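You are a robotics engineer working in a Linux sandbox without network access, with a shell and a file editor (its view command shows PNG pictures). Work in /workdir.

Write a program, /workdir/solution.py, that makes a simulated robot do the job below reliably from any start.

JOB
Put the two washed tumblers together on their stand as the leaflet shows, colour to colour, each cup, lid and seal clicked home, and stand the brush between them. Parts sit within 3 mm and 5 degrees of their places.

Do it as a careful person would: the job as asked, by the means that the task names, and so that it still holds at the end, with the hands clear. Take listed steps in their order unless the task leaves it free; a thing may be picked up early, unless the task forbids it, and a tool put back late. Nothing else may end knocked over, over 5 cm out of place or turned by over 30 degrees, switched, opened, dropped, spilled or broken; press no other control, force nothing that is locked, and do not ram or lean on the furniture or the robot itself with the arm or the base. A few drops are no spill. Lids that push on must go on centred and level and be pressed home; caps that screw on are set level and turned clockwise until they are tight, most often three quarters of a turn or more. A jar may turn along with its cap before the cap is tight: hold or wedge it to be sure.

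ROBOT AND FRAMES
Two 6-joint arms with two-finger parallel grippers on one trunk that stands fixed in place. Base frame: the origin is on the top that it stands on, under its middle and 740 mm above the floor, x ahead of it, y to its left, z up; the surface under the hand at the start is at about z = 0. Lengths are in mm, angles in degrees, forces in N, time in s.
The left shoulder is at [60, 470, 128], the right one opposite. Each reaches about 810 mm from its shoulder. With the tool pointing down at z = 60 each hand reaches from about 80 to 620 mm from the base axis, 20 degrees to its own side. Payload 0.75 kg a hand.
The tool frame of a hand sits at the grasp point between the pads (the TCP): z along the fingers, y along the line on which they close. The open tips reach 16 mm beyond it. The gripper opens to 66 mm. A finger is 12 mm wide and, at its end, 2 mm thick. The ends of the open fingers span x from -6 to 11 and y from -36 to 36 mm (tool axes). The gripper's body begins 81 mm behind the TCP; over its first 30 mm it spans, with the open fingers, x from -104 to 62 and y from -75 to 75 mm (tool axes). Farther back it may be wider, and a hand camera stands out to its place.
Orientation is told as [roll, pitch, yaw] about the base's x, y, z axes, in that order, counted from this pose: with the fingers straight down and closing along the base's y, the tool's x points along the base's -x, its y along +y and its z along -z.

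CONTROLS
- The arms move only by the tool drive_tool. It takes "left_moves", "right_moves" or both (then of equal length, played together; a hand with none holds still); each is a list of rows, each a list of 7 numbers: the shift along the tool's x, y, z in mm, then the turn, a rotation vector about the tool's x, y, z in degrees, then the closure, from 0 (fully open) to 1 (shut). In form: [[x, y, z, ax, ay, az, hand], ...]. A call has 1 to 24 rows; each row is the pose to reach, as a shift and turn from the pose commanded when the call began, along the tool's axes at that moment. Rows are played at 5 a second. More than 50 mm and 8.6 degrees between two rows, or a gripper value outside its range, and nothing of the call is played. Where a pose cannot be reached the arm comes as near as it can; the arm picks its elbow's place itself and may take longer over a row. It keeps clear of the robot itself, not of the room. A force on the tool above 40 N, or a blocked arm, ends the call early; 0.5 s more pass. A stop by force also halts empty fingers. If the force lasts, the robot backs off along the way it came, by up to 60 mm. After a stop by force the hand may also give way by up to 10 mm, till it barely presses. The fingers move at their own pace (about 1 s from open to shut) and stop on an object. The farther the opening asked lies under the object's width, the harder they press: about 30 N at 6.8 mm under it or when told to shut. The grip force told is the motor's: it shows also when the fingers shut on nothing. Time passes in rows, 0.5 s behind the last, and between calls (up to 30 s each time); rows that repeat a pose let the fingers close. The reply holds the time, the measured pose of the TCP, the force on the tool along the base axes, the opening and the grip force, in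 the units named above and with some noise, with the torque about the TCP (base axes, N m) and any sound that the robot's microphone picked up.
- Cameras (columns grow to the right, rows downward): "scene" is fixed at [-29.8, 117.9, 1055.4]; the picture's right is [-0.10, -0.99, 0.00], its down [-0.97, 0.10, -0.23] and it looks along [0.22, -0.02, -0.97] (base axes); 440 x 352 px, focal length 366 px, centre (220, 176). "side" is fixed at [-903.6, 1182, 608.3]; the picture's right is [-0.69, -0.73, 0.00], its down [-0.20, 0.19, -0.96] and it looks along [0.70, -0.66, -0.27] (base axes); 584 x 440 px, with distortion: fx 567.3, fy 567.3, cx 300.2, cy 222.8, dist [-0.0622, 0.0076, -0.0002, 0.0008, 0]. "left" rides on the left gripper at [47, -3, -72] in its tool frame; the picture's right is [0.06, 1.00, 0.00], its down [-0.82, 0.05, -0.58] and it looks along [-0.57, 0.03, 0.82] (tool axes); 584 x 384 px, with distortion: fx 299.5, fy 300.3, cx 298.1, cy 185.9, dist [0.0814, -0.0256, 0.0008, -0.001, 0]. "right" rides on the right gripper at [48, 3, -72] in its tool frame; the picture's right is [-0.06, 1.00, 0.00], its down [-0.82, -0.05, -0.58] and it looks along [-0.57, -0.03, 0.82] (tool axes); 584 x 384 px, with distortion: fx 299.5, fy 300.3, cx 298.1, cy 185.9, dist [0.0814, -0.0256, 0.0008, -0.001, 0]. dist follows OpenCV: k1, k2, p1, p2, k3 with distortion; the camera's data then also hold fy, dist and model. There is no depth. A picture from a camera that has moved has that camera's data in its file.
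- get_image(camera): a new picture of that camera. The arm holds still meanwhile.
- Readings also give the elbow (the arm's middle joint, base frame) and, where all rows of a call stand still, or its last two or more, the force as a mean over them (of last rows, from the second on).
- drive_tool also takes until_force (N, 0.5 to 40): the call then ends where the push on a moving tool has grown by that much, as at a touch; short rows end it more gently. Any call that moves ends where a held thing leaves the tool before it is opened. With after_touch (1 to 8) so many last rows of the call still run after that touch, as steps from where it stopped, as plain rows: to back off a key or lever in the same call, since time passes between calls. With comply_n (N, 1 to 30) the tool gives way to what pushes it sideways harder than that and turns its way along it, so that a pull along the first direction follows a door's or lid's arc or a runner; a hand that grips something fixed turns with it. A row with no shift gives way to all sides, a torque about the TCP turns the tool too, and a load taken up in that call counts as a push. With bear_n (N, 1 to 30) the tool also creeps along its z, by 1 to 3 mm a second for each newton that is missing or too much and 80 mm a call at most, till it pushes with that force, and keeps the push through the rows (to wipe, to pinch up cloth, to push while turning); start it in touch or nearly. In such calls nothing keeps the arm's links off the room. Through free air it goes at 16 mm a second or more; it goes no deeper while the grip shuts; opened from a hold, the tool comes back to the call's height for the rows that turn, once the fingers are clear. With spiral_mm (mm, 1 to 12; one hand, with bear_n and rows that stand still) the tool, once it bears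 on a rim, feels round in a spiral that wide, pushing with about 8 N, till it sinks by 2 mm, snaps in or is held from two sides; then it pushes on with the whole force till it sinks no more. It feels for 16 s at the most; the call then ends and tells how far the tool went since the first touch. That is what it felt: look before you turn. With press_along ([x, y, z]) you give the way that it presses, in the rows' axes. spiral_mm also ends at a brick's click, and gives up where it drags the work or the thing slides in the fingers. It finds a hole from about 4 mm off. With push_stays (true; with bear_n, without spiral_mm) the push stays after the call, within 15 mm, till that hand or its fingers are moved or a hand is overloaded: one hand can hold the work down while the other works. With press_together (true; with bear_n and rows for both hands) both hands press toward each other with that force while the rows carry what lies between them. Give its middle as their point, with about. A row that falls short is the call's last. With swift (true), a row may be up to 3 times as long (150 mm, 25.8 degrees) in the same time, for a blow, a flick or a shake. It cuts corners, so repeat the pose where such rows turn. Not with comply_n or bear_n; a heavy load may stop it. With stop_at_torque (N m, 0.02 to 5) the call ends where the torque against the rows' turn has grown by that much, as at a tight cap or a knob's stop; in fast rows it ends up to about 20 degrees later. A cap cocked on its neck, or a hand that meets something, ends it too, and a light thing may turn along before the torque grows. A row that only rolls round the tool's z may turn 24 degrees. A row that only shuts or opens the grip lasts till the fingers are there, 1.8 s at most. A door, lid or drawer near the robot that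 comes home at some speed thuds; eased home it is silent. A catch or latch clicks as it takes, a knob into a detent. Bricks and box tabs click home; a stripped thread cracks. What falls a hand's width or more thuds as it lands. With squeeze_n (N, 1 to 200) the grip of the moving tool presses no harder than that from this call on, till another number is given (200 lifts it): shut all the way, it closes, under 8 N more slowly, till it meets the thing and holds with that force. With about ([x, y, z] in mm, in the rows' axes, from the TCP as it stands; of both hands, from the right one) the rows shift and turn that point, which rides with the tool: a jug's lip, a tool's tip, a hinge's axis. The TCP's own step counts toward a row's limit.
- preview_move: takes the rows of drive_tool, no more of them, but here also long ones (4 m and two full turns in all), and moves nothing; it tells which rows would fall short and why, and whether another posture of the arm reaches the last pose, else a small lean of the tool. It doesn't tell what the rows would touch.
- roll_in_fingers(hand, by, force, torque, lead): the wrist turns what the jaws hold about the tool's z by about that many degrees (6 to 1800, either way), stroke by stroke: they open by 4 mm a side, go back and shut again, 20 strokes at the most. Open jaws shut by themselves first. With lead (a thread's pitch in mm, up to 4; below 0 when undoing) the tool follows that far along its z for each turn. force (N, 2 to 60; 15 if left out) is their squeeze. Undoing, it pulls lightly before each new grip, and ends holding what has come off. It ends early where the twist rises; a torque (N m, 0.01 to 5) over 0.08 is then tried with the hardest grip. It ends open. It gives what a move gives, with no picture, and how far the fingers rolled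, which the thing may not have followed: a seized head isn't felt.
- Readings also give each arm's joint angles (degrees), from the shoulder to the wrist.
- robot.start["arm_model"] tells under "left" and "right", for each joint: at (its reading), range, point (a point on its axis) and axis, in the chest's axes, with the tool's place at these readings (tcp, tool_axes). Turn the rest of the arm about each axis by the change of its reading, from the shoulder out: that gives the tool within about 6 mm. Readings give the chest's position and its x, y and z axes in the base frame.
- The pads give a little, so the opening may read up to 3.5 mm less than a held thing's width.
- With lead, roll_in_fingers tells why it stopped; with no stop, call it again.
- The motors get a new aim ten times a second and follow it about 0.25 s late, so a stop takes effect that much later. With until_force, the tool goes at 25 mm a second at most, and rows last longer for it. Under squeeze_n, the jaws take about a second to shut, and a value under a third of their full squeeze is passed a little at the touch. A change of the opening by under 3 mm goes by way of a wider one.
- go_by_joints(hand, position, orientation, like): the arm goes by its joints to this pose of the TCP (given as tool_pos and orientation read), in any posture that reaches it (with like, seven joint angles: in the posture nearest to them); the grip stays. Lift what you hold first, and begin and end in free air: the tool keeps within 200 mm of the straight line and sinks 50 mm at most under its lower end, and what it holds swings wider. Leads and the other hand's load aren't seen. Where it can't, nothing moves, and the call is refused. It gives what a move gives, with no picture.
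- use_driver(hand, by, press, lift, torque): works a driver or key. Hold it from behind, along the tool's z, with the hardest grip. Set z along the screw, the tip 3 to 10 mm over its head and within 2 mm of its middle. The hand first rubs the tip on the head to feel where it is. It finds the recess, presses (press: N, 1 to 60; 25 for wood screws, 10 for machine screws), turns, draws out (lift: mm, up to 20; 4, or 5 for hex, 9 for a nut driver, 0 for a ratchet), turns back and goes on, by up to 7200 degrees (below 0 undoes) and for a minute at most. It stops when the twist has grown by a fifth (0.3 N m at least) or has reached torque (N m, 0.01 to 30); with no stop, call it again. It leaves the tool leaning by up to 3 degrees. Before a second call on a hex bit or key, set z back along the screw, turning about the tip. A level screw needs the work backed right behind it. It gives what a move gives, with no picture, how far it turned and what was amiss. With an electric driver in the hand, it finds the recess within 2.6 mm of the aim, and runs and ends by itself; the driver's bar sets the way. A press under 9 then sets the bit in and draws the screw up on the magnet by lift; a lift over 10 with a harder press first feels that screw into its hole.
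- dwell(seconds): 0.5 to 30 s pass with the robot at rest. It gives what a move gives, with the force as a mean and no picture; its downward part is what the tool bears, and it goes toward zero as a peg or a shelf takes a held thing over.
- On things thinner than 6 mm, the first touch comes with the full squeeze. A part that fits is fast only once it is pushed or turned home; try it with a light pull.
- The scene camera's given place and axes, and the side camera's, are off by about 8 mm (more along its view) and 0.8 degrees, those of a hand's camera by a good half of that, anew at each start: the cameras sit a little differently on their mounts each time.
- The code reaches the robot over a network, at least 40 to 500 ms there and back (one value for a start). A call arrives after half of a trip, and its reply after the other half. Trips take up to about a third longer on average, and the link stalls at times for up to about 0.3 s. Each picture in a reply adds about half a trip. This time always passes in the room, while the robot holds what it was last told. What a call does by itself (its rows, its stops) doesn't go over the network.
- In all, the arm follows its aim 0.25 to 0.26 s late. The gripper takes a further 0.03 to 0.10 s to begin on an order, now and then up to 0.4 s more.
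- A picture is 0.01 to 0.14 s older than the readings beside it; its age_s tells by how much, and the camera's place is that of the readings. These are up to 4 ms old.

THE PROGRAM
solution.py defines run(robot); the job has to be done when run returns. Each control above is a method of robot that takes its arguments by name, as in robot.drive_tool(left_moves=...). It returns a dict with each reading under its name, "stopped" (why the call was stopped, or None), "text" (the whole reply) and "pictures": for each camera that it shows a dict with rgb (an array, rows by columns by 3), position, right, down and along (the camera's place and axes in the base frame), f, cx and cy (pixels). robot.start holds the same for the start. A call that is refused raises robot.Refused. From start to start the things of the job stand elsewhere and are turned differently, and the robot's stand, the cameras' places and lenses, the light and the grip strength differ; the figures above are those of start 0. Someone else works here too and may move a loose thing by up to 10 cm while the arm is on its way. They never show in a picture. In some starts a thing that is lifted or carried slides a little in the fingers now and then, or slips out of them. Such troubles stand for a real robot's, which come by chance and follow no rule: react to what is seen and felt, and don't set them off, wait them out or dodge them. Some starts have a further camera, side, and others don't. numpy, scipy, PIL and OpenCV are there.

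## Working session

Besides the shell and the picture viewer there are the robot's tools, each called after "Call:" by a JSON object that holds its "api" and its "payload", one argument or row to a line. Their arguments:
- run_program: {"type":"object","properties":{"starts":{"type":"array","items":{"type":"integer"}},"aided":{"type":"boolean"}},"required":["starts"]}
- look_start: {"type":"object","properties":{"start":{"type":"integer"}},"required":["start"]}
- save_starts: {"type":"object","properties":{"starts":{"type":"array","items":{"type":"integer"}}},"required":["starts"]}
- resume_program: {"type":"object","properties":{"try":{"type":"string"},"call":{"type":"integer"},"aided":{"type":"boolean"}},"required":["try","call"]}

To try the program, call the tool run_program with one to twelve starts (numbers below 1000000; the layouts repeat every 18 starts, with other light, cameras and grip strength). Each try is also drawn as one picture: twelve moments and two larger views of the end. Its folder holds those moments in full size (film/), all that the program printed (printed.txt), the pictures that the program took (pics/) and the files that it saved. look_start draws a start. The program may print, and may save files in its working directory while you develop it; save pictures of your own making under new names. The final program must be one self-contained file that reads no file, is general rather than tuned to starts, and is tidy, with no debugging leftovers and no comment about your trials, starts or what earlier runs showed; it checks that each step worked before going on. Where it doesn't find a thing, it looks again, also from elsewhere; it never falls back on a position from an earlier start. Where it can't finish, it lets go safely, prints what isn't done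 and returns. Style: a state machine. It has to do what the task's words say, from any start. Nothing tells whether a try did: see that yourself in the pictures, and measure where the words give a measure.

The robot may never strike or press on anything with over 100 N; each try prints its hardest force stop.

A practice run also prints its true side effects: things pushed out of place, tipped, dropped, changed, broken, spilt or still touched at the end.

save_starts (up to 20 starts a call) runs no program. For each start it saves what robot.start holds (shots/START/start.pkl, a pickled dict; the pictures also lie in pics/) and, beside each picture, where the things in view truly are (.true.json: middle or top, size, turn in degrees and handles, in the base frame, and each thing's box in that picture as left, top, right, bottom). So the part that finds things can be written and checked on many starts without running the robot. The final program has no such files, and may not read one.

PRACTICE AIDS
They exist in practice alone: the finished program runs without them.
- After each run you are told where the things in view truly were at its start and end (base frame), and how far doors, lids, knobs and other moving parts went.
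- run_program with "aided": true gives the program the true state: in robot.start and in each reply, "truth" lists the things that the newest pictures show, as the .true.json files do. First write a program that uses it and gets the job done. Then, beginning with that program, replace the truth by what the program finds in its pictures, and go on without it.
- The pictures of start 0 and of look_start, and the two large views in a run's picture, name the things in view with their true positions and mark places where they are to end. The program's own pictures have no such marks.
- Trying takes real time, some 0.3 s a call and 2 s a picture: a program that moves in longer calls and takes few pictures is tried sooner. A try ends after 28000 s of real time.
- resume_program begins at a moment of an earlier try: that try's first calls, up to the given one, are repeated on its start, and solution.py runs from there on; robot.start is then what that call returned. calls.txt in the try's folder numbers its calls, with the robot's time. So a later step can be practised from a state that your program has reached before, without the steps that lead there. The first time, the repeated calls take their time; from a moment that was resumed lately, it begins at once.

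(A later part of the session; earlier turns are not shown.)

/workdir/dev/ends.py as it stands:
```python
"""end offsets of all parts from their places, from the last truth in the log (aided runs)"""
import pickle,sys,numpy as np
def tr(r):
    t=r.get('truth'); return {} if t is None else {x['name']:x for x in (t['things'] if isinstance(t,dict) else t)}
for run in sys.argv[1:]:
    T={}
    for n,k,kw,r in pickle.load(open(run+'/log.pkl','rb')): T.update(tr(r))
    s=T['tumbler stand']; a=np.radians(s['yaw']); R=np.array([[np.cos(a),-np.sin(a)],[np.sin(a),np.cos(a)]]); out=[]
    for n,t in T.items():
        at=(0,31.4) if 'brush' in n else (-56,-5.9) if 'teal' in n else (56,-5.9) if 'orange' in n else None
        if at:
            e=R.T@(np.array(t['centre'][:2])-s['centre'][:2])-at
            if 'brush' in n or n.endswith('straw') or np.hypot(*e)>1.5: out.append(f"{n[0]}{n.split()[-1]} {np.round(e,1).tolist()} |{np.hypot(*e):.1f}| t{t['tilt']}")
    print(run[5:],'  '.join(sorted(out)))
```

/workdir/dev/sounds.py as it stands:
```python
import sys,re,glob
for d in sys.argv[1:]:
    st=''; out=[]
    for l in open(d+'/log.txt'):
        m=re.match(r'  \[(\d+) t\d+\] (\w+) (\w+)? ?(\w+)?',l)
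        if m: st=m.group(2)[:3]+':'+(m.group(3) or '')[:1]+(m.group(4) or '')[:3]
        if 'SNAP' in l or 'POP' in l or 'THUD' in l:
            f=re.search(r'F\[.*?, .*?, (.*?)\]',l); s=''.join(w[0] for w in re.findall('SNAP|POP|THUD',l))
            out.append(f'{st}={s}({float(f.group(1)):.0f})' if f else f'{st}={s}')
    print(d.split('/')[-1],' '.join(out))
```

Call:
{"api": "run_program", "payload": {
  "starts": [48,49,50,51,56,58,59,60,61,62,63,64],
  "aided": true
}}

```text
start 48: the program ran to its end; ended at 1027 s after 580 calls; force stops 0; side effects: none; picture: runs/026_start48/film.png
truly, at the start (base frame, mm): tumbler stand middle [297.0, -75.0, 29.0], turned 3.0 degrees; teal silicone boot middle [191.0, -247.0, 15.0], turned 58.0 degrees; teal straw middle [322.0, -542.0, 18.0], turned -64.0 degrees; orange silicone boot middle [223.0, 310.0, 15.0], turned 26.0 degrees; orange straw middle [284.0, -463.0, 18.0], turned -64.0 degrees; straw brush middle [320.0, -493.0, 19.0], turned -64.0 degrees; teal tumbler middle [348.0, 44.0, 53.0], turned -107.0 degrees; teal tumbler lid middle [217.0, 96.0, 11.0], turned 50.0 degrees; teal straw seal middle [335.0, 126.0, 10.0], turned 166.0 degrees; orange tumbler middle [445.0, 137.0, 53.0], turned -68.0 degrees; orange tumbler lid middle [413.0, -241.0, 11.0], turned -64.0 degrees; orange straw seal middle [325.0, -337.0, 10.0], turned -36.0 degrees; leaflet middle [571.0, -154.0, 133.0], turned -91.0 degrees
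truly, at the end (base frame, mm): tumbler stand middle [297.0, -75.0, 29.0], turned 3.0 degrees; teal silicone boot middle [241.0, -85.0, 27.0], turned 49.0 degrees; teal straw middle [329.0, -134.0, 4.0], turned 92.0 degrees; orange silicone boot middle [354.0, -78.0, 27.0], turned 10.0 degrees; orange straw middle [353.0, -77.0, 106.0], turned 26.0 degrees; straw brush middle [294.0, -44.0, 99.0], turned -42.0 degrees; teal tumbler middle [241.0, -85.0, 69.0], turned -104.0 degrees; teal tumbler lid middle [241.0, -85.0, 123.0], turned 36.0 degrees; teal straw seal middle [241.0, -85.0, 136.0], turned 151.0 degrees; orange tumbler middle [354.0, -78.0, 69.0], turned -91.0 degrees; orange tumbler lid middle [354.0, -78.0, 123.0], turned -77.0 degrees; orange straw seal middle [354.0, -78.0, 136.0], turned -22.0 degrees; straw rest middle [302.0, -501.0, 10.0], turned -64.0 degrees
[107 approach] approach (orange cup): it is not where it was
[191 carry] carry (orange lid): dev drop
[199 prepare] prepare (orange lid): no hand can take it to its place
[207 prepare] prepare (orange lid): no hand can take it to its place
[340 carry] carry (teal straw): stopped in row 24 (right hand): the held thing left the tool; the commanded pose is now the measured one
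[363 carry] carry (teal straw): stopped in row 20 (right hand): the held thing left the tool; the commanded pose is now the measured one
[374 prepare] prepare (teal straw): no hand can take it to its place
[382 prepare] prepare (teal straw): no hand can take it to its place
[390 prepare] prepare (teal straw): no hand can take it to its place
[398 prepare] prepare (teal straw): no hand can take it to its place
[406 prepare] prepare (teal straw): no hand can take it to its place
[414 prepare] prepare (teal straw): no hand can take it to its place
[422 prepare] prepare (teal straw): no hand can take it to its place
[430 prepare] prepare (teal straw): no hand can take it to its place
[438 prepare] prepare (teal straw): no hand can take it to its place
[446 prepare] prepare (teal straw): no hand can take it to its place
[455 carry] carry (orange straw): dev drop
[479 aim] aim (orange straw): it has swung in the fingers
[516 carry] carry (brush): stopped in row 2 (right hand): the held thing left the tool; the commanded pose is now the measured one
[541 aim] aim (brush): it has swung in the fingers
[580 finish] Not done: teal straw
[580 finish] cpu 205 clock 1027.2 looks 186

start 49: the program ran to its end; ended at 1295 s after 622 calls; force stops 0; side effects: none; picture: runs/026_start49/film.png
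truly, at the start (base frame, mm): tumbler stand middle [314.0, -93.0, 29.0], turned -97.0 degrees; teal silicone boot middle [173.0, -143.0, 15.0], turned 54.0 degrees; teal straw middle [242.0, -436.0, 18.0], turned -108.0 degrees; orange silicone boot middle [141.0, 169.0, 15.0], turned 51.0 degrees; orange straw middle [270.0, -353.0, 18.0], turned -108.0 degrees; straw brush middle [274.0, -400.0, 19.0], turned -108.0 degrees; teal tumbler middle [341.0, 118.0, 53.0], turned -107.0 degrees; teal tumbler lid middle [241.0, 148.0, 11.0], turned -133.0 degrees; teal straw seal middle [446.0, 318.0, 10.0], turned -54.0 degrees; orange tumbler middle [344.0, 226.0, 53.0], turned -45.0 degrees; orange tumbler lid middle [376.0, -248.0, 11.0], turned -88.0 degrees; orange straw seal middle [212.0, -252.0, 10.0], turned -65.0 degrees; leaflet middle [560.0, -52.0, 133.0], turned -93.0 degrees; straw rest middle [256.0, -395.0, 10.0], turned -108.0 degrees
truly, at the end (base frame, mm): tumbler stand middle [314.0, -93.0, 29.0], turned -97.0 degrees; teal silicone boot middle [316.0, -37.0, 27.0], turned 65.0 degrees; teal straw middle [316.0, -37.0, 106.0], turned 27.0 degrees; orange silicone boot middle [302.0, -147.0, 27.0], turned 23.0 degrees; orange straw middle [303.0, -147.0, 106.0], turned -134.0 degrees; straw brush middle [346.0, -96.0, 99.0], turned 9.0 degrees; teal tumbler middle [316.0, -37.0, 69.0], turned 19.0 degrees; teal tumbler lid middle [316.0, -37.0, 123.0], turned 83.0 degrees; teal straw seal middle [316.0, -37.0, 136.0], turned -92.0 degrees; orange tumbler middle [302.0, -147.0, 69.0], turned 3.0 degrees; orange tumbler lid middle [302.0, -147.0, 123.0], turned -80.0 degrees; orange straw seal middle [302.0, -147.0, 136.0], turned -28.0 degrees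; straw rest middle [267.0, -387.0, 10.0], turned -101.0 degrees
[28 carry] carry (teal boot): dev drop
[86 carry] carry (orange boot): dev drop
[130 carry] carry (teal cup): dev drop
[176 carry] carry (teal cup): stopped in row 1 (left hand): the held thing left the tool; the commanded pose is now the measured one
[228 carry] carry (orange cup): dev drop
[266 lift] lift (orange cup): stopped in row 5 (left hand): the held thing left the tool; the commanded pose is now the measured one
[316 carry] carry (teal lid): dev drop
[489 carry] carry (teal straw): dev drop
[510 aim] aim (teal straw): it has swung in the fingers
[535 approach] approach (orange straw): it is not where it was
[547 carry] carry (orange straw): dev drop
[622 finish] All parts are in their places.
[622 finish] cpu 239 clock 1294.8 looks 177

start 50: the program ran to its end; ended at 1346 s after 580 calls; force stops 0; side effects: none; picture: runs/026_start50/film.png
truly, at the start (base frame, mm): tumbler stand middle [405.0, -29.0, 29.0], turned 119.0 degrees; teal silicone boot middle [187.0, -168.0, 15.0], turned -50.0 degrees; teal straw middle [265.0, -481.0, 18.0], turned -85.0 degrees; orange silicone boot middle [207.0, 191.0, 15.0], turned 91.0 degrees; orange straw middle [257.0, -393.0, 18.0], turned -85.0 degrees; straw brush middle [280.0, -435.0, 19.0], turned -85.0 degrees; teal tumbler middle [416.0, 143.0, 53.0], turned -95.0 degrees; teal tumbler lid middle [315.0, 157.0, 11.0], turned 165.0 degrees; teal straw seal middle [300.0, 251.0, 10.0], turned -88.0 degrees; orange tumbler middle [464.0, 266.0, 53.0], turned -112.0 degrees; orange tumbler lid middle [354.0, -189.0, 11.0], turned -93.0 degrees; orange straw seal middle [285.0, -204.0, 10.0], turned -64.0 degrees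; leaflet middle [625.0, -86.0, 133.0], turned -88.0 degrees
truly, at the end (base frame, mm): tumbler stand middle [405.0, -29.0, 29.0], turned 119.0 degrees; teal silicone boot middle [437.0, -75.0, 27.0], turned 32.0 degrees; teal straw middle [437.0, -75.0, 106.0], turned -31.0 degrees; orange silicone boot middle [384.0, 23.0, 27.0], turned 87.0 degrees; orange straw middle [257.0, -393.0, 18.0], turned -85.0 degrees; straw brush middle [379.0, -43.0, 99.0], turned -94.0 degrees; teal tumbler middle [437.0, -75.0, 69.0], turned -109.0 degrees; teal tumbler lid middle [437.0, -75.0, 123.0], turned -33.0 degrees; teal straw seal middle [437.0, -75.0, 136.0], turned 163.0 degrees; orange tumbler middle [384.0, 23.0, 69.0], turned -169.0 degrees; orange tumbler lid middle [86.0, 31.0, 11.0], turned 104.0 degrees; orange straw seal middle [285.0, -204.0, 10.0], turned -64.0 degrees; straw rest middle [261.0, -437.0, 10.0], turned -85.0 degrees
[26 carry] carry (teal boot): dev drop
[151 carry] carry (orange cup): dev drop
[174 carry] carry (orange cup): stopped in row 1 (left hand): the held thing left the tool; the commanded pose is now the measured one
[195 lift] lift (orange cup): stopped in row 5 (left hand): the held thing left the tool; the commanded pose is now the measured one
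[280 carry] carry (teal lid): dev drop
[360 carry] carry (orange lid): dev drop
[374 examine] examine (orange lid): what looked like it is something else
[389 examine] examine (orange lid): what looked like it is something else
[405 approach] approach (orange lid): it is not where it was
[410 examine] examine (orange lid): what looked like it is something else
[418 examine] examine (orange lid): what looked like it is something else
[428 examine] examine (orange lid): what looked like it is something else
[443 examine] examine (orange lid): what looked like it is something else
[450 prepare] prepare (orange lid): no hand can take it to its place
[457 examine] examine (orange lid): what looked like it is something else
[465 examine] examine (orange lid): what looked like it is something else
[477 prepare] prepare (orange lid): no hand can take it to its place
[580 finish] Not done: orange lid, orange seal, orange straw
[580 finish] cpu 414 clock 1345.8 looks 196

start 51: the program ran to its end; ended at 950 s after 551 calls; force stops 0; side effects: none; picture: runs/026_start51/film.png
truly, at the start (base frame, mm): tumbler stand middle [341.0, -138.0, 29.0], turned 60.0 degrees; teal silicone boot middle [169.0, -291.0, 15.0], turned 122.0 degrees; teal straw middle [455.0, -513.0, 18.0], turned -58.0 degrees; orange silicone boot middle [248.0, 23.0, 15.0], turned -173.0 degrees; orange straw middle [408.0, -438.0, 18.0], turned -58.0 degrees; straw brush middle [447.0, -465.0, 19.0], turned -58.0 degrees; teal tumbler middle [408.0, 98.0, 53.0], turned -95.0 degrees; teal tumbler lid middle [254.0, 163.0, 11.0], turned 67.0 degrees; teal straw seal middle [480.0, 290.0, 10.0], turned 37.0 degrees; orange tumbler middle [416.0, 190.0, 53.0], turned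 -58.0 degrees; orange tumbler lid middle [436.0, -334.0, 11.0], turned -95.0 degrees; orange straw seal middle [242.0, -333.0, 10.0], turned -63.0 degrees; leaflet middle [611.0, -154.0, 133.0], turned -85.0 degrees; straw rest middle [431.0, -476.0, 10.0], turned -58.0 degrees
truly, at the end (base frame, mm): tumbler stand middle [341.0, -138.0, 29.0], turned 60.0 degrees; teal silicone boot middle [319.0, -190.0, 27.0], turned 115.0 degrees; teal straw middle [320.0, -191.0, 106.0], turned 1.0 degrees; orange silicone boot middle [373.0, -93.0, 27.0], turned 171.0 degrees; orange straw middle [373.0, -92.0, 106.0], turned -88.0 degrees; straw brush middle [314.0, -124.0, 99.0], turned -122.0 degrees; teal tumbler middle [319.0, -190.0, 69.0], turned -104.0 degrees; teal tumbler lid middle [319.0, -190.0, 123.0], turned 118.0 degrees; teal straw seal middle [319.0, -190.0, 136.0], turned -40.0 degrees; orange tumbler middle [373.0, -93.0, 69.0], turned -79.0 degrees; orange tumbler lid middle [373.0, -93.0, 123.0], turned -85.0 degrees; orange straw seal middle [373.0, -93.0, 136.0], turned -28.0 degrees; straw rest middle [431.0, -475.0, 10.0], turned -58.0 degrees
[26 carry] carry (teal boot): dev drop
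[123 carry] carry (orange cup): dev drop
[215 carry] carry (teal lid): dev drop
[551 finish] All parts are in their places.
[551 finish] cpu 136 clock 949.5 looks 147

start 56: the program ran to its end; ended at 1008 s after 526 calls; force stops 0; side effects: none; picture: runs/026_start56/film.png
truly, at the start (base frame, mm): tumbler stand middle [341.0, -94.0, 29.0], turned -83.0 degrees; teal silicone boot middle [176.0, -191.0, 15.0], turned 94.0 degrees; teal straw middle [350.0, -470.0, 18.0], turned -69.0 degrees; orange silicone boot middle [473.0, -89.0, 15.0], turned 58.0 degrees; orange straw middle [318.0, -388.0, 18.0], turned -69.0 degrees; straw brush middle [351.0, -421.0, 19.0], turned -69.0 degrees; teal tumbler middle [464.0, 44.0, 53.0], turned -105.0 degrees; teal tumbler lid middle [162.0, 142.0, 11.0], turned 127.0 degrees; teal straw seal middle [483.0, 251.0, 10.0], turned -101.0 degrees; orange tumbler middle [334.0, 124.0, 53.0], turned -77.0 degrees; orange tumbler lid middle [400.0, -266.0, 11.0], turned -86.0 degrees; orange straw seal middle [282.0, -256.0, 10.0], turned -47.0 degrees; straw rest middle [334.0, -429.0, 10.0], turned -69.0 degrees; leaflet middle [624.0, -70.0, 133.0], turned -90.0 degrees
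truly, at the end (base frame, mm): tumbler stand middle [341.0, -94.0, 29.0], turned -83.0 degrees; teal silicone boot middle [329.0, -38.0, 27.0], turned 73.0 degrees; teal straw middle [328.0, -39.0, 106.0], turned -90.0 degrees; orange silicone boot middle [343.0, -150.0, 27.0], turned 72.0 degrees; orange straw middle [343.0, -149.0, 106.0], turned -75.0 degrees; straw brush middle [372.0, -90.0, 99.0], turned 26.0 degrees; teal tumbler middle [329.0, -38.0, 69.0], turned -161.0 degrees; teal tumbler lid middle [329.0, -38.0, 123.0], turned 149.0 degrees; teal straw seal middle [329.0, -38.0, 136.0], turned -132.0 degrees; orange tumbler middle [343.0, -150.0, 69.0], turned -116.0 degrees; orange tumbler lid middle [343.0, -150.0, 123.0], turned -65.0 degrees; orange straw seal middle [343.0, -150.0, 136.0], turned -10.0 degrees; straw rest middle [334.0, -429.0, 10.0], turned -69.0 degrees
[84 carry] carry (teal cup): dev drop
[125 insert] insert (teal cup): it does not go in
[160 carry] carry (orange cup): stopped in row 10 (right hand): the held thing left the tool; the commanded pose is now the measured one
[185 lift] lift (orange cup): stopped in row 3 (right hand): the held thing left the tool; the commanded pose is now the measured one
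[352 carry] carry (orange seal): dev drop
[360 examine] examine (orange seal): what looked like it is something else
[526 finish] All parts are in their places.
[526 finish] cpu 179 clock 1008.0 looks 131

start 58: the program ran to its end; ended at 1084 s after 601 calls; force stops 0; side effects: none; picture: runs/026_start58/film.png
truly, at the start (base frame, mm): tumbler stand middle [312.0, -128.0, 29.0], turned -24.0 degrees; teal silicone boot middle [125.0, -285.0, 15.0], turned 172.0 degrees; teal straw middle [315.0, -511.0, 18.0], turned -52.0 degrees; orange silicone boot middle [121.0, -192.0, 15.0], turned -33.0 degrees; orange straw middle [262.0, -441.0, 18.0], turned -52.0 degrees; straw brush middle [303.0, -464.0, 19.0], turned -52.0 degrees; teal tumbler middle [335.0, 38.0, 53.0], turned -85.0 degrees; teal tumbler lid middle [215.0, 151.0, 11.0], turned 11.0 degrees; teal straw seal middle [231.0, 287.0, 10.0], turned -108.0 degrees; orange tumbler middle [376.0, 184.0, 53.0], turned -70.0 degrees; orange tumbler lid middle [385.0, -328.0, 11.0], turned -94.0 degrees; orange straw seal middle [262.0, -335.0, 10.0], turned -97.0 degrees; leaflet middle [558.0, -109.0, 133.0], turned -93.0 degrees; straw rest middle [288.0, -476.0, 10.0], turned -52.0 degrees
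truly, at the end (base frame, mm): tumbler stand middle [312.0, -128.0, 29.0], turned -24.0 degrees; teal silicone boot middle [259.0, -111.0, 27.0], turned 152.0 degrees; teal straw middle [260.0, -110.0, 106.0], turned 121.0 degrees; orange silicone boot middle [360.0, -157.0, 27.0], turned -25.0 degrees; orange straw middle [361.0, -157.0, 106.0], turned 12.0 degrees; straw brush middle [324.0, -99.0, 99.0], turned -156.0 degrees; teal tumbler middle [259.0, -111.0, 69.0], turned -85.0 degrees; teal tumbler lid middle [259.0, -111.0, 123.0], turned 5.0 degrees; teal straw seal middle [259.0, -111.0, 136.0], turned -75.0 degrees; orange tumbler middle [360.0, -157.0, 69.0], turned 48.0 degrees; orange tumbler lid middle [360.0, -157.0, 123.0], turned -104.0 degrees; orange straw seal middle [360.0, -157.0, 136.0], turned 26.0 degrees; straw rest middle [291.0, -470.0, 10.0], turned -52.0 degrees
[56 carry] carry (orange boot): dev drop
[143 carry] carry (orange cup): dev drop
[278 carry] carry (teal seal): stopped in row 17 (left hand): the held thing left the tool; the commanded pose is now the measured one
[356 carry] carry (orange seal): dev drop
[399 carry] carry (orange seal): stopped in row 14 (right hand): the held thing left the tool; the commanded pose is now the measured one
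[451 carry] carry (teal straw): dev drop
[601 finish] All parts are in their places.
[601 finish] cpu 204 clock 1083.9 looks 149

start 59: the program ran to its end; ended at 968 s after 569 calls; force stops 0; side effects: none; picture: runs/026_start59/film.png
truly, at the start (base frame, mm): tumbler stand middle [352.0, -117.0, 29.0], turned 0.0 degrees; teal silicone boot middle [166.0, 22.0, 15.0], turned 12.0 degrees; teal straw middle [294.0, -454.0, 18.0], turned -120.0 degrees; orange silicone boot middle [200.0, 247.0, 15.0], turned -120.0 degrees; orange straw middle [338.0, -378.0, 18.0], turned -120.0 degrees; straw brush middle [333.0, -424.0, 19.0], turned -120.0 degrees; teal tumbler middle [309.0, 9.0, 53.0], turned -108.0 degrees; teal tumbler lid middle [393.0, 102.0, 11.0], turned 115.0 degrees; teal straw seal middle [304.0, 140.0, 10.0], turned 73.0 degrees; orange tumbler middle [495.0, 209.0, 53.0], turned -62.0 degrees; orange tumbler lid middle [413.0, -270.0, 11.0], turned -88.0 degrees; orange straw seal middle [270.0, -269.0, 10.0], turned -82.0 degrees; leaflet middle [587.0, -75.0, 133.0], turned -90.0 degrees; straw rest middle [316.0, -416.0, 10.0], turned -120.0 degrees
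truly, at the end (base frame, mm): tumbler stand middle [352.0, -116.0, 29.0], turned 0.0 degrees; teal silicone boot middle [296.0, -122.0, 27.0], turned -2.0 degrees; teal straw middle [295.0, -122.0, 106.0], turned -3.0 degrees; orange silicone boot middle [408.0, -122.0, 27.0], turned -26.0 degrees; orange straw middle [474.0, -167.0, 4.0], turned -8.0 degrees; straw brush middle [351.0, -85.0, 99.0], turned -8.0 degrees; teal tumbler middle [296.0, -122.0, 69.0], turned 86.0 degrees; teal tumbler lid middle [296.0, -122.0, 123.0], turned 108.0 degrees; teal straw seal middle [296.0, -122.0, 136.0], turned 82.0 degrees; orange tumbler middle [408.0, -122.0, 69.0], turned -55.0 degrees; orange tumbler lid middle [408.0, -122.0, 123.0], turned -77.0 degrees; orange straw seal middle [408.0, -122.0, 136.0], turned -86.0 degrees; straw rest middle [316.0, -416.0, 10.0], turned -120.0 degrees
[96 carry] carry (teal cup): dev drop
[143 carry] carry (orange cup): dev drop
[319 carry] carry (orange seal): dev drop
[406 carry] carry (orange straw): dev drop
[414 prepare] prepare (orange straw): no hand can take it to its place
[422 prepare] prepare (orange straw): no hand can take it to its place
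[430 prepare] prepare (orange straw): no hand can take it to its place
[438 prepare] prepare (orange straw): no hand can take it to its place
[446 prepare] prepare (orange straw): no hand can take it to its place
[454 prepare] prepare (orange straw): no hand can take it to its place
[462 prepare] prepare (orange straw): no hand can take it to its place
[470 prepare] prepare (orange straw): no hand can take it to its place
[478 prepare] prepare (orange straw): no hand can take it to its place
[486 prepare] prepare (orange straw): no hand can take it to its place
[494 prepare] prepare (orange straw): no hand can take it to its place
[569 finish] Not done: orange straw
[569 finish] cpu 214 clock 968.4 looks 169

start 60: the program ran to its end; ended at 700 s after 496 calls; force stops 0; side effects: none; picture: runs/026_start60/film.png
truly, at the start (base frame, mm): tumbler stand middle [282.0, -56.0, 29.0], turned 83.0 degrees; teal silicone boot middle [151.0, -254.0, 15.0], turned 86.0 degrees; teal straw middle [312.0, -445.0, 18.0], turned -59.0 degrees; orange silicone boot middle [96.0, 127.0, 15.0], turned 59.0 degrees; orange straw middle [266.0, -370.0, 18.0], turned -59.0 degrees; straw brush middle [305.0, -397.0, 19.0], turned -59.0 degrees; teal tumbler middle [285.0, 183.0, 53.0], turned -122.0 degrees; teal tumbler lid middle [155.0, 256.0, 11.0], turned -86.0 degrees; teal straw seal middle [188.0, 384.0, 10.0], turned 137.0 degrees; orange tumbler middle [315.0, 285.0, 53.0], turned -71.0 degrees; orange tumbler lid middle [319.0, -259.0, 11.0], turned -73.0 degrees; orange straw seal middle [234.0, -237.0, 10.0], turned -96.0 degrees; leaflet middle [487.0, 8.0, 133.0], turned -92.0 degrees
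truly, at the end (base frame, mm): tumbler stand middle [282.0, -56.0, 29.0], turned 83.0 degrees; teal silicone boot middle [283.0, -112.0, 27.0], turned 83.0 degrees; teal straw middle [284.0, -112.0, 106.0], turned -91.0 degrees; orange silicone boot middle [294.0, -1.0, 27.0], turned 34.0 degrees; orange straw middle [293.0, -1.0, 106.0], turned -48.0 degrees; straw brush middle [250.0, -53.0, 99.0], turned -94.0 degrees; teal tumbler middle [283.0, -112.0, 69.0], turned -127.0 degrees; teal tumbler lid middle [283.0, -112.0, 123.0], turned 6.0 degrees; teal straw seal middle [283.0, -112.0, 136.0], turned 73.0 degrees; orange tumbler middle [294.0, -1.0, 69.0], turned -98.0 degrees; orange tumbler lid middle [294.0, -1.0, 123.0], turned -84.0 degrees; orange straw seal middle [294.0, -1.0, 136.0], turned -61.0 degrees; straw rest middle [288.0, -407.0, 10.0], turned -59.0 degrees
[20 approach] approach (teal boot): it is not where it was
[87 carry] carry (teal cup): dev drop
[262 grasp] grasp (teal seal): out of reach
[273 carry] carry (teal seal): dev drop
[496 finish] All parts are in their places.
[496 finish] cpu 98 clock 700.0 looks 112

start 61: the program ran to its end; ended at 2516 s after 1599 calls; force stops 0; side effects: none; picture: runs/026_start61/film.png
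truly, at the start (base frame, mm): tumbler stand middle [298.0, -117.0, 29.0], turned -93.0 degrees; teal silicone boot middle [148.0, -237.0, 15.0], turned 152.0 degrees; teal straw middle [332.0, -521.0, 18.0], turned -97.0 degrees; orange silicone boot middle [446.0, 235.0, 15.0], turned 136.0 degrees; orange straw middle [343.0, -433.0, 18.0], turned -97.0 degrees; straw brush middle [356.0, -478.0, 19.0], turned -97.0 degrees; teal tumbler middle [283.0, 70.0, 53.0], turned -86.0 degrees; teal tumbler lid middle [180.0, 50.0, 11.0], turned -116.0 degrees; teal straw seal middle [290.0, 229.0, 10.0], turned 38.0 degrees; orange tumbler middle [485.0, 120.0, 53.0], turned -87.0 degrees; orange tumbler lid middle [373.0, -330.0, 11.0], turned -98.0 degrees; orange straw seal middle [402.0, -246.0, 10.0], turned -81.0 degrees; leaflet middle [540.0, -148.0, 133.0], turned -92.0 degrees; straw rest middle [337.0, -477.0, 10.0], turned -97.0 degrees
truly, at the end (base frame, mm): tumbler stand middle [299.0, -117.0, 29.0], turned -93.0 degrees; teal silicone boot middle [296.0, -61.0, 27.0], turned 35.0 degrees; teal straw middle [332.0, -520.0, 18.0], turned -97.0 degrees; orange silicone boot middle [291.0, -174.0, 27.0], turned 113.0 degrees; orange straw middle [343.0, -433.0, 18.0], turned -97.0 degrees; straw brush middle [331.0, -119.0, 99.0], turned -4.0 degrees; teal tumbler middle [296.0, -61.0, 69.0], turned -88.0 degrees; teal tumbler lid middle [294.0, -55.0, 129.0], turned -138.0 degrees; teal straw seal middle [281.0, 237.0, 12.0], turned 30.0 degrees; orange tumbler middle [383.0, 202.0, 27.0], turned 28.0 degrees; orange tumbler lid middle [373.0, -330.0, 11.0], turned -98.0 degrees; orange straw seal middle [402.0, -246.0, 10.0], turned -81.0 degrees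; straw rest middle [337.0, -477.0, 10.0], turned -97.0 degrees; leaflet middle [540.0, -148.0, 133.0], turned -92.0 degrees
o in
[584 insert] insert (orange cup): it does not go in
[600 insert] insert (orange cup): it does not go in
[616 insert] insert (orange cup): it does not go in
[634 insert] insert (orange cup): it does not go in
[647 insert] insert (orange cup): it does not go in
[692 insert] insert (orange cup): it does not go in
[706 insert] insert (orange cup): it does not go in
[719 insert] insert (orange cup): it does not go in
[739 insert] insert (orange cup): it does not go in
[751 insert] insert (orange cup): it does not go in
[796 insert] insert (orange cup): it does not go in
[810 insert] insert (orange cup): it does not go in
[827 insert] insert (orange cup): it does not go in
[839 insert] insert (orange cup): it does not go in
[856 insert] insert (orange cup): it does not go in
[896 insert] insert (orange cup): it does not go in
[908 insert] insert (orange cup): it does not go in
[921 insert] insert (orange cup): it does not go in
[933 insert] insert (orange cup): it does not go in
[950 insert] insert (orange cup): it does not go in
[993 insert] insert (orange cup): it does not go in
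[1012 insert] insert (orange cup): it does not go in
[1030 insert] insert (orange cup): it does not go in
[1044 insert] insert (orange cup): it does not go in
[1056 insert] insert (orange cup): it does not go in
[1102 insert] insert (orange cup): it does not go in
[1117 insert] insert (orange cup): it does not go in
[1134 insert] insert (orange cup): it does not go in
[1153 insert] insert (orange cup): it does not go in
[1166 insert] insert (orange cup): it does not go in
[1207 insert] insert (orange cup): it does not go in
[1219 insert] insert (orange cup): it does not go in
[1234 insert] insert (orange cup): it does not go in
[1250 insert] insert (orange cup): it does not go in
[1268 insert] insert (orange cup): it does not go in
[1313 insert] insert (orange cup): it does not go in
[1331 insert] insert (orange cup): it does not go in
[1347 insert] insert (orange cup): it does not go in
[1362 insert] insert (orange cup): it does not go in
[1374 insert] insert (orange cup): it does not go in
[1405 carry] carry (teal lid): dev drop
[1455 search] search (teal lid): the teal lid is nowhere to be seen
[1505 search] search (teal lid): the teal lid is nowhere to be seen
[1555 search] search (teal lid): the teal lid is nowhere to be seen
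[1599 finish] Not done: orange cup, teal lid, orange lid, teal seal, orange seal, teal straw, orange straw
[1599 finish] cpu 396 clock 2516.2 looks 450

start 62: the program ran to its end; ended at 1151 s after 609 calls; force stops 0; side effects: none; picture: runs/026_start62/film.png
truly, at the start (base frame, mm): tumbler stand middle [377.0, -157.0, 29.0], turned -172.0 degrees; teal silicone boot middle [150.0, -266.0, 15.0], turned 137.0 degrees; teal straw middle [272.0, -455.0, 18.0], turned -104.0 degrees; orange silicone boot middle [62.0, 127.0, 15.0], turned -26.0 degrees; orange straw middle [294.0, -370.0, 18.0], turned -104.0 degrees; straw brush middle [301.0, -416.0, 19.0], turned -104.0 degrees; teal tumbler middle [449.0, 34.0, 53.0], turned -104.0 degrees; teal tumbler lid middle [285.0, 169.0, 11.0], turned -49.0 degrees; teal straw seal middle [321.0, 284.0, 10.0], turned -110.0 degrees; orange tumbler middle [402.0, 137.0, 53.0], turned -31.0 degrees; orange tumbler lid middle [439.0, -284.0, 11.0], turned -103.0 degrees; orange straw seal middle [347.0, -266.0, 10.0], turned -56.0 degrees; leaflet middle [607.0, -104.0, 133.0], turned -87.0 degrees; straw rest middle [283.0, -413.0, 10.0], turned -104.0 degrees
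truly, at the end (base frame, mm): tumbler stand middle [377.0, -157.0, 29.0], turned -172.0 degrees; teal silicone boot middle [433.0, -143.0, 27.0], turned 155.0 degrees; teal straw middle [434.0, -143.0, 106.0], turned -103.0 degrees; orange silicone boot middle [321.0, -159.0, 27.0], turned -140.0 degrees; orange straw middle [322.0, -159.0, 106.0], turned -59.0 degrees; straw brush middle [382.0, -189.0, 99.0], turned 68.0 degrees; teal tumbler middle [433.0, -143.0, 69.0], turned -114.0 degrees; teal tumbler lid middle [433.0, -143.0, 123.0], turned -81.0 degrees; teal straw seal middle [433.0, -143.0, 136.0], turned 169.0 degrees; orange tumbler middle [321.0, -159.0, 69.0], turned -49.0 degrees; orange tumbler lid middle [321.0, -159.0, 123.0], turned -92.0 degrees; orange straw seal middle [336.0, -145.0, 148.0], turned 62.0 degrees; straw rest middle [282.0, -413.0, 10.0], turned -104.0 degrees
[28 carry] carry (teal boot): dev drop
[94 insert] insert (orange boot): it does not go in
[259 carry] carry (teal seal): dev drop
[345 carry] carry (orange seal): dev drop
[352 prepare] prepare (orange seal): no hand can take it to its place
[371 grasp] grasp (orange seal): the fingers did not close on it
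[395 grasp] grasp (orange seal): the fingers did not close on it
[402 grasp] grasp (orange seal): the fingers did not close on it
[409 grasp] grasp (orange seal): the fingers did not close on it
[418 grasp] grasp (orange seal): the fingers did not close on it
[425 grasp] grasp (orange seal): the fingers did not close on it
[432 grasp] grasp (orange seal): the fingers did not close on it
[443 grasp] grasp (orange seal): the fingers did not close on it
[453 grasp] grasp (orange seal): the fingers did not close on it
[534 carry] carry (brush): dev drop
[609 finish] Not done: orange seal
[609 finish] cpu 138 clock 1150.5 looks 151

start 63: the program ran to its end; ended at 803 s after 525 calls; force stops 0; side effects: none; picture: runs/026_start63/film.png
truly, at the start (base frame, mm): tumbler stand middle [363.0, -80.0, 29.0], turned -76.0 degrees; teal silicone boot middle [428.0, -518.0, 15.0], turned 137.0 degrees; teal straw middle [324.0, -442.0, 18.0], turned -81.0 degrees; orange silicone boot middle [177.0, -24.0, 15.0], turned -64.0 degrees; orange straw middle [311.0, -355.0, 18.0], turned -81.0 degrees; straw brush middle [336.0, -395.0, 19.0], turned -81.0 degrees; teal tumbler middle [445.0, 148.0, 53.0], turned -7.0 degrees; teal tumbler lid middle [253.0, 187.0, 11.0], turned 73.0 degrees; teal straw seal middle [360.0, 279.0, 10.0], turned -89.0 degrees; orange tumbler middle [458.0, 234.0, 53.0], turned -77.0 degrees; orange tumbler lid middle [455.0, -284.0, 11.0], turned -131.0 degrees; orange straw seal middle [361.0, -247.0, 10.0], turned -53.0 degrees; leaflet middle [611.0, -59.0, 133.0], turned -90.0 degrees; straw rest middle [318.0, -399.0, 10.0], turned -81.0 degrees
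truly, at the end (base frame, mm): tumbler stand middle [364.0, -80.0, 29.0], turned -76.0 degrees; teal silicone boot middle [345.0, -26.0, 27.0], turned 172.0 degrees; teal straw middle [346.0, -25.0, 106.0], turned -91.0 degrees; orange silicone boot middle [371.0, -135.0, 27.0], turned -85.0 degrees; orange straw middle [371.0, -136.0, 106.0], turned 82.0 degrees; straw brush middle [394.0, -71.0, 99.0], turned -91.0 degrees; teal tumbler middle [345.0, -26.0, 69.0], turned -5.0 degrees; teal tumbler lid middle [345.0, -26.0, 123.0], turned 66.0 degrees; teal straw seal middle [345.0, -26.0, 136.0], turned -121.0 degrees; orange tumbler middle [371.0, -135.0, 69.0], turned -31.0 degrees; orange tumbler lid middle [371.0, -135.0, 123.0], turned -55.0 degrees; orange straw seal middle [371.0, -135.0, 136.0], turned -41.0 degrees; straw rest middle [317.0, -398.0, 10.0], turned -81.0 degrees
[110 carry] carry (orange cup): dev drop
[269 carry] carry (teal seal): the left hand cannot reach its goal
[381 carry] carry (orange straw): dev drop
[525 finish] All parts are in their places.
[525 finish] cpu 102 clock 802.8 looks 129

start 64: the program ran to its end; ended at 1095 s after 600 calls; force stops 0; side effects: none; picture: runs/026_start64/film.png
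truly, at the start (base frame, mm): tumbler stand middle [309.0, -110.0, 29.0], turned 36.0 degrees; teal silicone boot middle [148.0, -319.0, 15.0], turned 32.0 degrees; teal straw middle [345.0, -491.0, 18.0], turned -97.0 degrees; orange silicone boot middle [117.0, -147.0, 15.0], turned -133.0 degrees; orange straw middle [356.0, -403.0, 18.0], turned -97.0 degrees; straw brush middle [369.0, -448.0, 19.0], turned -97.0 degrees; teal tumbler middle [352.0, 47.0, 53.0], turned -110.0 degrees; teal tumbler lid middle [144.0, 159.0, 11.0], turned 152.0 degrees; teal straw seal middle [248.0, 232.0, 10.0], turned 147.0 degrees; orange tumbler middle [418.0, 186.0, 53.0], turned 167.0 degrees; orange tumbler lid middle [384.0, -272.0, 11.0], turned -71.0 degrees; orange straw seal middle [251.0, -321.0, 10.0], turned -145.0 degrees; leaflet middle [565.0, -122.0, 133.0], turned -92.0 degrees; straw rest middle [350.0, -447.0, 10.0], turned -97.0 degrees
truly, at the end (base frame, mm): tumbler stand middle [310.0, -110.0, 29.0], turned 36.0 degrees; teal silicone boot middle [268.0, -148.0, 27.0], turned 27.0 degrees; teal straw middle [267.0, -148.0, 106.0], turned -17.0 degrees; orange silicone boot middle [359.0, -83.0, 27.0], turned -167.0 degrees; orange straw middle [359.0, -84.0, 106.0], turned 27.0 degrees; straw brush middle [292.0, -84.0, 99.0], turned -108.0 degrees; teal tumbler middle [268.0, -148.0, 69.0], turned -115.0 degrees; teal tumbler lid middle [268.0, -148.0, 123.0], turned 135.0 degrees; teal straw seal middle [268.0, -148.0, 136.0], turned -155.0 degrees; orange tumbler middle [359.0, -83.0, 69.0], turned 145.0 degrees; orange tumbler lid middle [359.0, -83.0, 123.0], turned -50.0 degrees; orange straw seal middle [359.0, -83.0, 136.0], turned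 -132.0 degrees; straw rest middle [350.0, -448.0, 10.0], turned -97.0 degrees
[106 carry] carry (teal cup): dev drop
[154 carry] carry (orange cup): dev drop
[173 examine] examine (orange cup): what looked like it is something else
[182 examine] examine (orange cup): what looked like it is something else
[194 examine] examine (orange cup): what looked like it is something else
[206 examine] examine (orange cup): what looked like it is something else
[234 examine] examine (orange cup): what looked like it is something else
[463 carry] carry (orange straw): stopped in row 7 (right hand): the held thing left the tool; the commanded pose is now the measured one
[600 finish] All parts are in their places.
[600 finish] cpu 274 clock 1094.9 looks 177
```

```bash
cd /workdir; grep -n '!!\|DEV\|EXAMINED' runs/026_start61/log.txt | head -30; 
```

```text
34:  DEVDROP teal boot [ 252. -103.  146.] lean 0 tilt 9
35:!! carry (teal boot): dev drop
42:    EXAMINED [13, 14, 15, 16] teal boot True 11s at [ 241. -112.   24.] tilt 21 err [-1.  1.  0.] true z24.0 t21
83:  DEVDROP orange boot [449. 226. 179.] lean 0 tilt 35
85:!! carry (orange boot): dev drop
92:    EXAMINED [26, 27, 28, 29] orange boot True 13s at [351. 284.  15.] tilt 180 err [1. 0. 0.] true z15.0 t180
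134:!! approach (orange boot): it is not where it was
141:    EXAMINED [39, 40, 41, 42] orange boot True 20s at [ 290. -174.   21.] tilt 176 err [149. -63.  -8.] true z29.0 t90
143:!! prepare (orange boot): no hand can take it to its place
152:    EXAMINED [46, 47, 48, 49] orange boot True 21s at [ 140. -110.   29.] tilt 90 err [-1.  1.  0.] true z29.0 t90
156:!! approach (orange boot): it is not where it was
161:    EXAMINED [51, 52, 53, 54] orange boot True 19s at [ 139. -111.   30.] tilt 90 err [-1.  0.  1.] true z29.0 t90
257:  DEVDROP orange cup [429.  99. 195.] lean 20 tilt 15
258:!! carry (orange cup): dev drop
265:    EXAMINED [71, 72, 73, 74] orange cup True 14s at [366. 214.  28.] tilt 87 err [ 1. -1. -0.] true z28.0 t87
296:!! insert (orange cup): it does not go in
312:!! insert (orange cup): it does not go in
328:!! insert (orange cup): it does not go in
347:!! insert (orange cup): it does not go in
366:!! insert (orange cup): it does not go in
373:!! aim (orange cup): it has swung in the fingers
433:!! insert (orange cup): it does not go in
455:!! insert (orange cup): it does not go in
474:!! insert (orange cup): it does not go in
494:!! insert (orange cup): it does not go in
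511:!! insert (orange cup): it does not go in
559:!! insert (orange cup): it does not go in
575:!! insert (orange cup): it does not go in
595:!! insert (orange cup): it does not go in
611:!! insert (orange cup): it does not go in
```

```bash
cd /workdir; python3 dev/ends.py runs/026_start*; python3 dev/sounds.py runs/026_start* 2>&1 | tail -14
```

```text
026_start48 ostraw [-0.2, 1.0] |1.0| t0  sbrush [-1.4, -0.3] |1.4| t0  tstraw [84.9, -54.7] |101.0| t90
026_start49 ostraw [-1.1, 1.6] |1.9| t180  sbrush [-0.9, 0.7] |1.2| t0  tstraw [0.2, 1.1] |1.1| t0
026_start50 olid [151.1, 255.8] |297.1| t0  oseal [-150.9, 195.7] |247.1| t0  ostraw [-302.6, 311.8] |434.5| t90  sbrush [0.4, -1.9] |1.9| t0  tstraw [0.3, 0.2] |0.3| t0
026_start51 ostraw [-0.2, 1.2] |1.2| t0  sbrush [-1.4, -1.0] |1.7| t0  tstraw [-0.4, -2.4] |2.4| t0
026_start56 ostraw [-1.2, 1.2] |1.7| t0  sbrush [-0.2, -0.1] |0.2| t0  tstraw [-0.2, -0.3] |0.3| t0
026_start58 ostraw [0.6, -0.7] |0.9| t0  sbrush [-0.8, -0.0] |0.8| t0  tstraw [1.2, 1.2] |1.7| t179
026_start59 ostraw [66.0, -45.1] |79.9| t90  sbrush [-1.0, -0.4] |1.1| t0  tstraw [-1.0, -0.1] |1.0| t0
026_start60 ostraw [-0.1, 1.7] |1.7| t1  sbrush [-0.9, 0.7] |1.2| t0  tboot [0.5, -1.9] |2.0| t0  tlid [0.5, -1.9] |2.0| t0  tseal [0.5, -1.9] |2.0| t0  tstraw [0.7, -2.9] |3.0| t1  ttumbler [0.5, -1.9] |2.0| t0
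026_start61 oboot [1.3, 0.9] |1.6| t180  olid [152.8, 90.9] |177.8| t0  oseal [67.4, 115.5] |133.8| t0  ostraw [257.3, 66.4] |265.7| t90  otumbler [-379.0, 73.1] |385.9| t87  sbrush [0.3, 0.7] |0.7| t0  tlid [-5.7, -2.3] |6.1| t35  tseal [-296.6, -30.6] |298.1| t53  tstraw [456.7, 59.9] |460.6| t90
026_start62 oseal [-17.1, -11.7] |20.7| t90  ostraw [-1.3, 0.2] |1.3| t0  sbrush [-0.5, 1.0] |1.1| t0  tstraw [-2.4, -0.0] |2.4| t1
026_start63 ostraw [0.0, -0.9] |0.9| t180  sbrush [-1.5, -0.1] |1.5| t0  tstraw [-1.7, 1.7] |2.4| t0
026_start64 ostraw [-1.1, -1.9] |2.2| t0  sbrush [0.7, 0.2] |0.8| t0  tstraw [-1.1, 0.4] |1.2| t0
026_start48 ins:tcup=S(12) ins:ocup=S(10) ins:tlid=SP(10) gra:tcup=S(6) car:olid=T(-1) ins:olid=S(15) ins:tsea=S(2) ins:osea=S(3) car:tstr=TT(1) car:tstr=T(1) car:ostr=T(1)
026_start49 ins:tcup=S(7) ins:ocup=S(3) car:tlid=T(-2) ins:tlid=SP(13) gra:tcup=S(-0) ins:olid=SP(15) gra:ocup=S(7) ins:tsea=S(3) ins:osea=S(2) car:tstr=T(1) car:ostr=T(0)
026_start50 ins:tcup=S(8) ins:ocup=S(5) car:tlid=T(-1) ins:tlid=SP(14) gra:tcup=S(2) ins:tsea=S(2)
026_start51 car:tboo=T(-2) ins:tcup=S(7) ins:ocup=S(2) car:tlid=T(0) ins:tlid=SP(14) gra:tcup=S(7) ins:olid=SP(11) gra:ocup=S(6) ins:tsea=SP(8) gra:tcup=S(4) ins:osea=S(2)
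026_start56 ins:tcup=S(7) ins:ocup=S(10) ins:tlid=SP(7) gra:tcup=S(0) ins:olid=SP(11) gra:ocup=S(6) ins:tsea=S(3) ins:osea=SP(7) gra:ocup=S(10)
026_start58 ins:tcup=S(8) ins:ocup=S(7) ins:tlid=SP(5) gra:tcup=S(8) ins:olid=SP(13) gra:ocup=S(7) car:tsea=T(1) ins:tsea=P(9) gra:tcup=S(6) tig:tsea=S(2) car:osea=T(0) ins:osea=S(3)
026_start59 ins:tcup=S(6) ins:ocup=S(12) ins:tlid=SP(12) gra:tcup=S(6) ins:olid=SP(7) gra:ocup=S(4) ins:tsea=S(7) car:osea=T(-1) ins:osea=S(-1)
026_start60 ins:tcup=S(8) ins:ocup=S(0) ins:tlid=SP(11) tig:tcup=S(5) ins:olid=S(15) car:tsea=T(1) ins:tsea=SP(5) gra:tcup=S(8) ins:osea=S(3)
026_start61 car:oboo=T(-1) ins:tcup=S(9)
026_start62 ins:tcup=S(4) ins:ocup=S(1) ins:tlid=SP(6) gra:tcup=S(7) ins:olid=SP(10) gra:ocup=S(6) car:tsea=T(-1) ins:tsea=SP(9) gra:tcup=S(8) gra:osea=P(1) gra:ocup=S(7)
026_start63 ins:tcup=S(5) ins:ocup=S(8) ins:tlid=SP(10) tig:tcup=S(3) ins:olid=SP(10) gra:ocup=S(3) ins:tsea=S(-2) ins:osea=S(3) car:ostr=T(0)
026_start64 ins:tcup=S(4) ins:ocup=S(11) ins:tlid=SP(9) gra:tcup=S(8) ins:olid=SP(13) gra:ocup=S(5) ins:tsea=S(1) ins:osea=S(3)
```

```bash
cd /workdir; sed -n 83,215p runs/026_start61/log.txt | grep -v '^      #' | cut -c1-260
```

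```text
  DEVDROP orange boot [449. 226. 179.] lean 0 tilt 35
!! carry (orange boot): dev drop
  [66 t132] recover orange boot 
  [66 t132] withdraw orange boot 
  [66 t132] choose orange boot 
  [66 t132] search orange boot 
    look 25 left 1.6s oboo:100[6,1,-8] tcup:80[1,-1,-1] ocup:94[2,-1,0] tlid:100[2,-1,0] tsea:74[1,0,-1]
  [68 t134] examine orange boot 
    EXAMINED [26, 27, 28, 29] orange boot True 13s at [351. 284.  15.] tilt 180 err [1. 0. 0.] true z15.0 t180
  [75 t147] prepare orange boot 
  [75 t147] approach orange boot left lean 140 tips 17 cost 27 spot [ 154.31 -105.5 ]
    look 30 left 0.2s oboo:99[2,0,0] tsea:90[1,0,-1]
  [77 t181] grasp orange boot 
  [83 t189] lift orange boot pad off [-0.16  0.87 -0.75]
  [84 t191] carry orange boot 
  [88 t209] aim orange boot 
    look 31 right 0.3s sta:74[1,-1,5] oboo:76[1,-1,0] tcup:100[1,-1,-1] tlid:94[1,-1,0] olid:90[3,-2,0]
    look 32 left 0.2s oboo:100[1,-1,-2]
    look 33 right 0.2s sta:77[2,-1,5] oboo:73[2,-2,0] tcup:83[1,-2,-1] tlid:100[1,-2,0] olid:95[3,-2,0]
    look 34 left 0.2s oboo:100[1,-1,-2]
  [100 t221] insert orange boot est [0.61 0.58 3.55] axis [-54.62 -17.31] true [-149, 64, 8]
  [103 t225] release orange boot est [ 0.71  0.38 -2.36] axis [-54.04 -19.  ] true [-149, 63, 2]
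  [106 t229] check orange boot 
    look 35 right 0.3s sta:78[2,-1,5] oboo:74[0,-2,0] tlid:100[1,-1,0] olid:86[3,-2,0]
    look 36 left 0.2s oboo:100[0,-2,0]
  [108 t229] choose orange boot 
  [108 t229] prepare orange boot 
  [110 t238] approach orange boot right lean 55 tips 17 cost 9 spot None
    look 37 right 0.4s oboo:MISS[0,-2,0] tlid:78[1,-1,0]
!! approach (orange boot): it is not where it was
  [113 t246] recover orange boot 
  [113 t246] withdraw orange boot 
  [113 t246] choose orange boot 
  [113 t246] search orange boot 
    look 38 right 3.7s sta:79[2,-1,6] tboo:94[1,-2,0] oboo:64[140,-64,7] tcup:97[1,-1,-1] tlid:88[1,-1,0] tsea:98[1,-1,-1]
  [116 t254] examine orange boot 
    EXAMINED [39, 40, 41, 42] orange boot True 20s at [ 290. -174.   21.] tilt 176 err [149. -63.  -8.] true z29.0 t90
  [122 t267] prepare orange boot 
!! prepare (orange boot): no hand can take it to its place
  [122 t267] recover orange boot 
  [122 t267] withdraw orange boot 
  [122 t267] choose orange boot 
  [122 t267] search orange boot 
    look 43 left 0.3s sta:76[1,-1,6] tboo:94[0,-2,0] oboo:MISS[151,-64,-2] olid:97[2,-2,0] osea:93[1,-2,0] ostr:89[-1,-2,1] bru:90[-1,-2,1]
    look 44 right 0.3s sta:85[1,-1,6] tboo:100[0,-2,0] oboo:MISS[151,-64,-2] olid:83[1,-3,0] osea:94[1,-2,0]
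    look 45 left 3.9s sta:81[1,-1,6] tboo:92[0,-1,0] oboo:91[1,-1,0] olid:95[1,-3,0] osea:93[1,-2,0] ostr:93[-1,-2,1] bru:90[-1,-2,2]
  [126 t293] examine orange boot 
    EXAMINED [46, 47, 48, 49] orange boot True 21s at [ 140. -110.   29.] tilt 90 err [-1.  1.  0.] true z29.0 t90
  [131 t303] prepare orange boot 
  [131 t303] approach orange boot right lean 55 tips 17 cost 9 spot None
    look 50 right 2.5s oboo:MISS[1,-1,0] tlid:84[1,-1,0]
!! approach (orange boot): it is not where it was
  [134 t333] recover orange boot 
  [134 t333] withdraw orange boot 
  [134 t333] choose orange boot 
  [134 t333] examine orange boot 
    EXAMINED [51, 52, 53, 54] orange boot True 19s at [ 139. -111.   30.] tilt 90 err [-1.  0.  1.] true z29.0 t90
  [140 t343] prepare orange boot 
  [141 t368] approach orange boot right lean -40 tips 17 cost 12 spot None
    look 55 right 0.2s oboo:66[0,-1,0]
  [143 t373] grasp orange boot 
  [147 t379] lift orange boot pad off [ 1.32 -0.45 -0.85]
  [148 t380] carry orange boot 
  [150 t391] aim orange boot 
    look 56 left 0.2s sta:76[1,-2,6] tboo:91[0,-2,0] oboo:76[0,-2,0] olid:97[1,-3,0] ostr:91[-1,-2,2] bru:98[-1,-2,2]
    look 57 right 0.4s sta:87[1,-2,6]
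    look 58 left 0.2s sta:78[1,-2,6] tboo:90[0,-2,0] oboo:79[0,-2,-1] olid:100[1,-3,0] ostr:98[-1,-2,1] bru:98[-1,-2,2]
    look 59 right 0.4s sta:88[1,-2,6]
  [156 t396] insert orange boot est [-0.29  0.18 16.71] axis [0.3  0.02] true [1, 2, 18]
  [162 t402] release orange boot est [ 0.57 -0.49 -0.87] axis [0.11 0.04] true [1, 1, 0]
  [165 t405] check orange boot 
    look 60 left 0.3s sta:75[1,-2,6] tboo:91[0,-2,0] oboo:65[0,-3,0] olid:97[1,-3,0] ostr:98[-1,-2,1] bru:98[-1,-2,2]
    look 61 right 0.2s sta:91[1,-2,6]
  [167 t405] choose orange boot true [1, 1, 0] home True doubted []
  [167 t405] prepare teal cup 
  [168 t412] approach teal cup right lean 10 tips 84 cost 3 spot None
    look 62 right 0.2s tcup:87[1,-2,-1] tsea:94[1,-1,-1]
  [171 t419] grasp teal cup 
  [185 t437] lift teal cup pad off [ 0.05 -0.82 -0.19]
  [186 t439] carry teal cup 
```

```bash
cd /workdir; python3 dev/ovs.py 026_start61 37 38 39 40 41 42 51 52 53 54 55 56; cat dev/ovs.py
```

```text
exec(open('dev/load.py').read())
import sys
run=sys.argv[1]; ns=list(map(int,sys.argv[2:]))
sheet([cv2.imread(f'runs/{run}/ov_{n:03d}.jpg') for n in ns],2 if len(ns)<=4 else 3)
```

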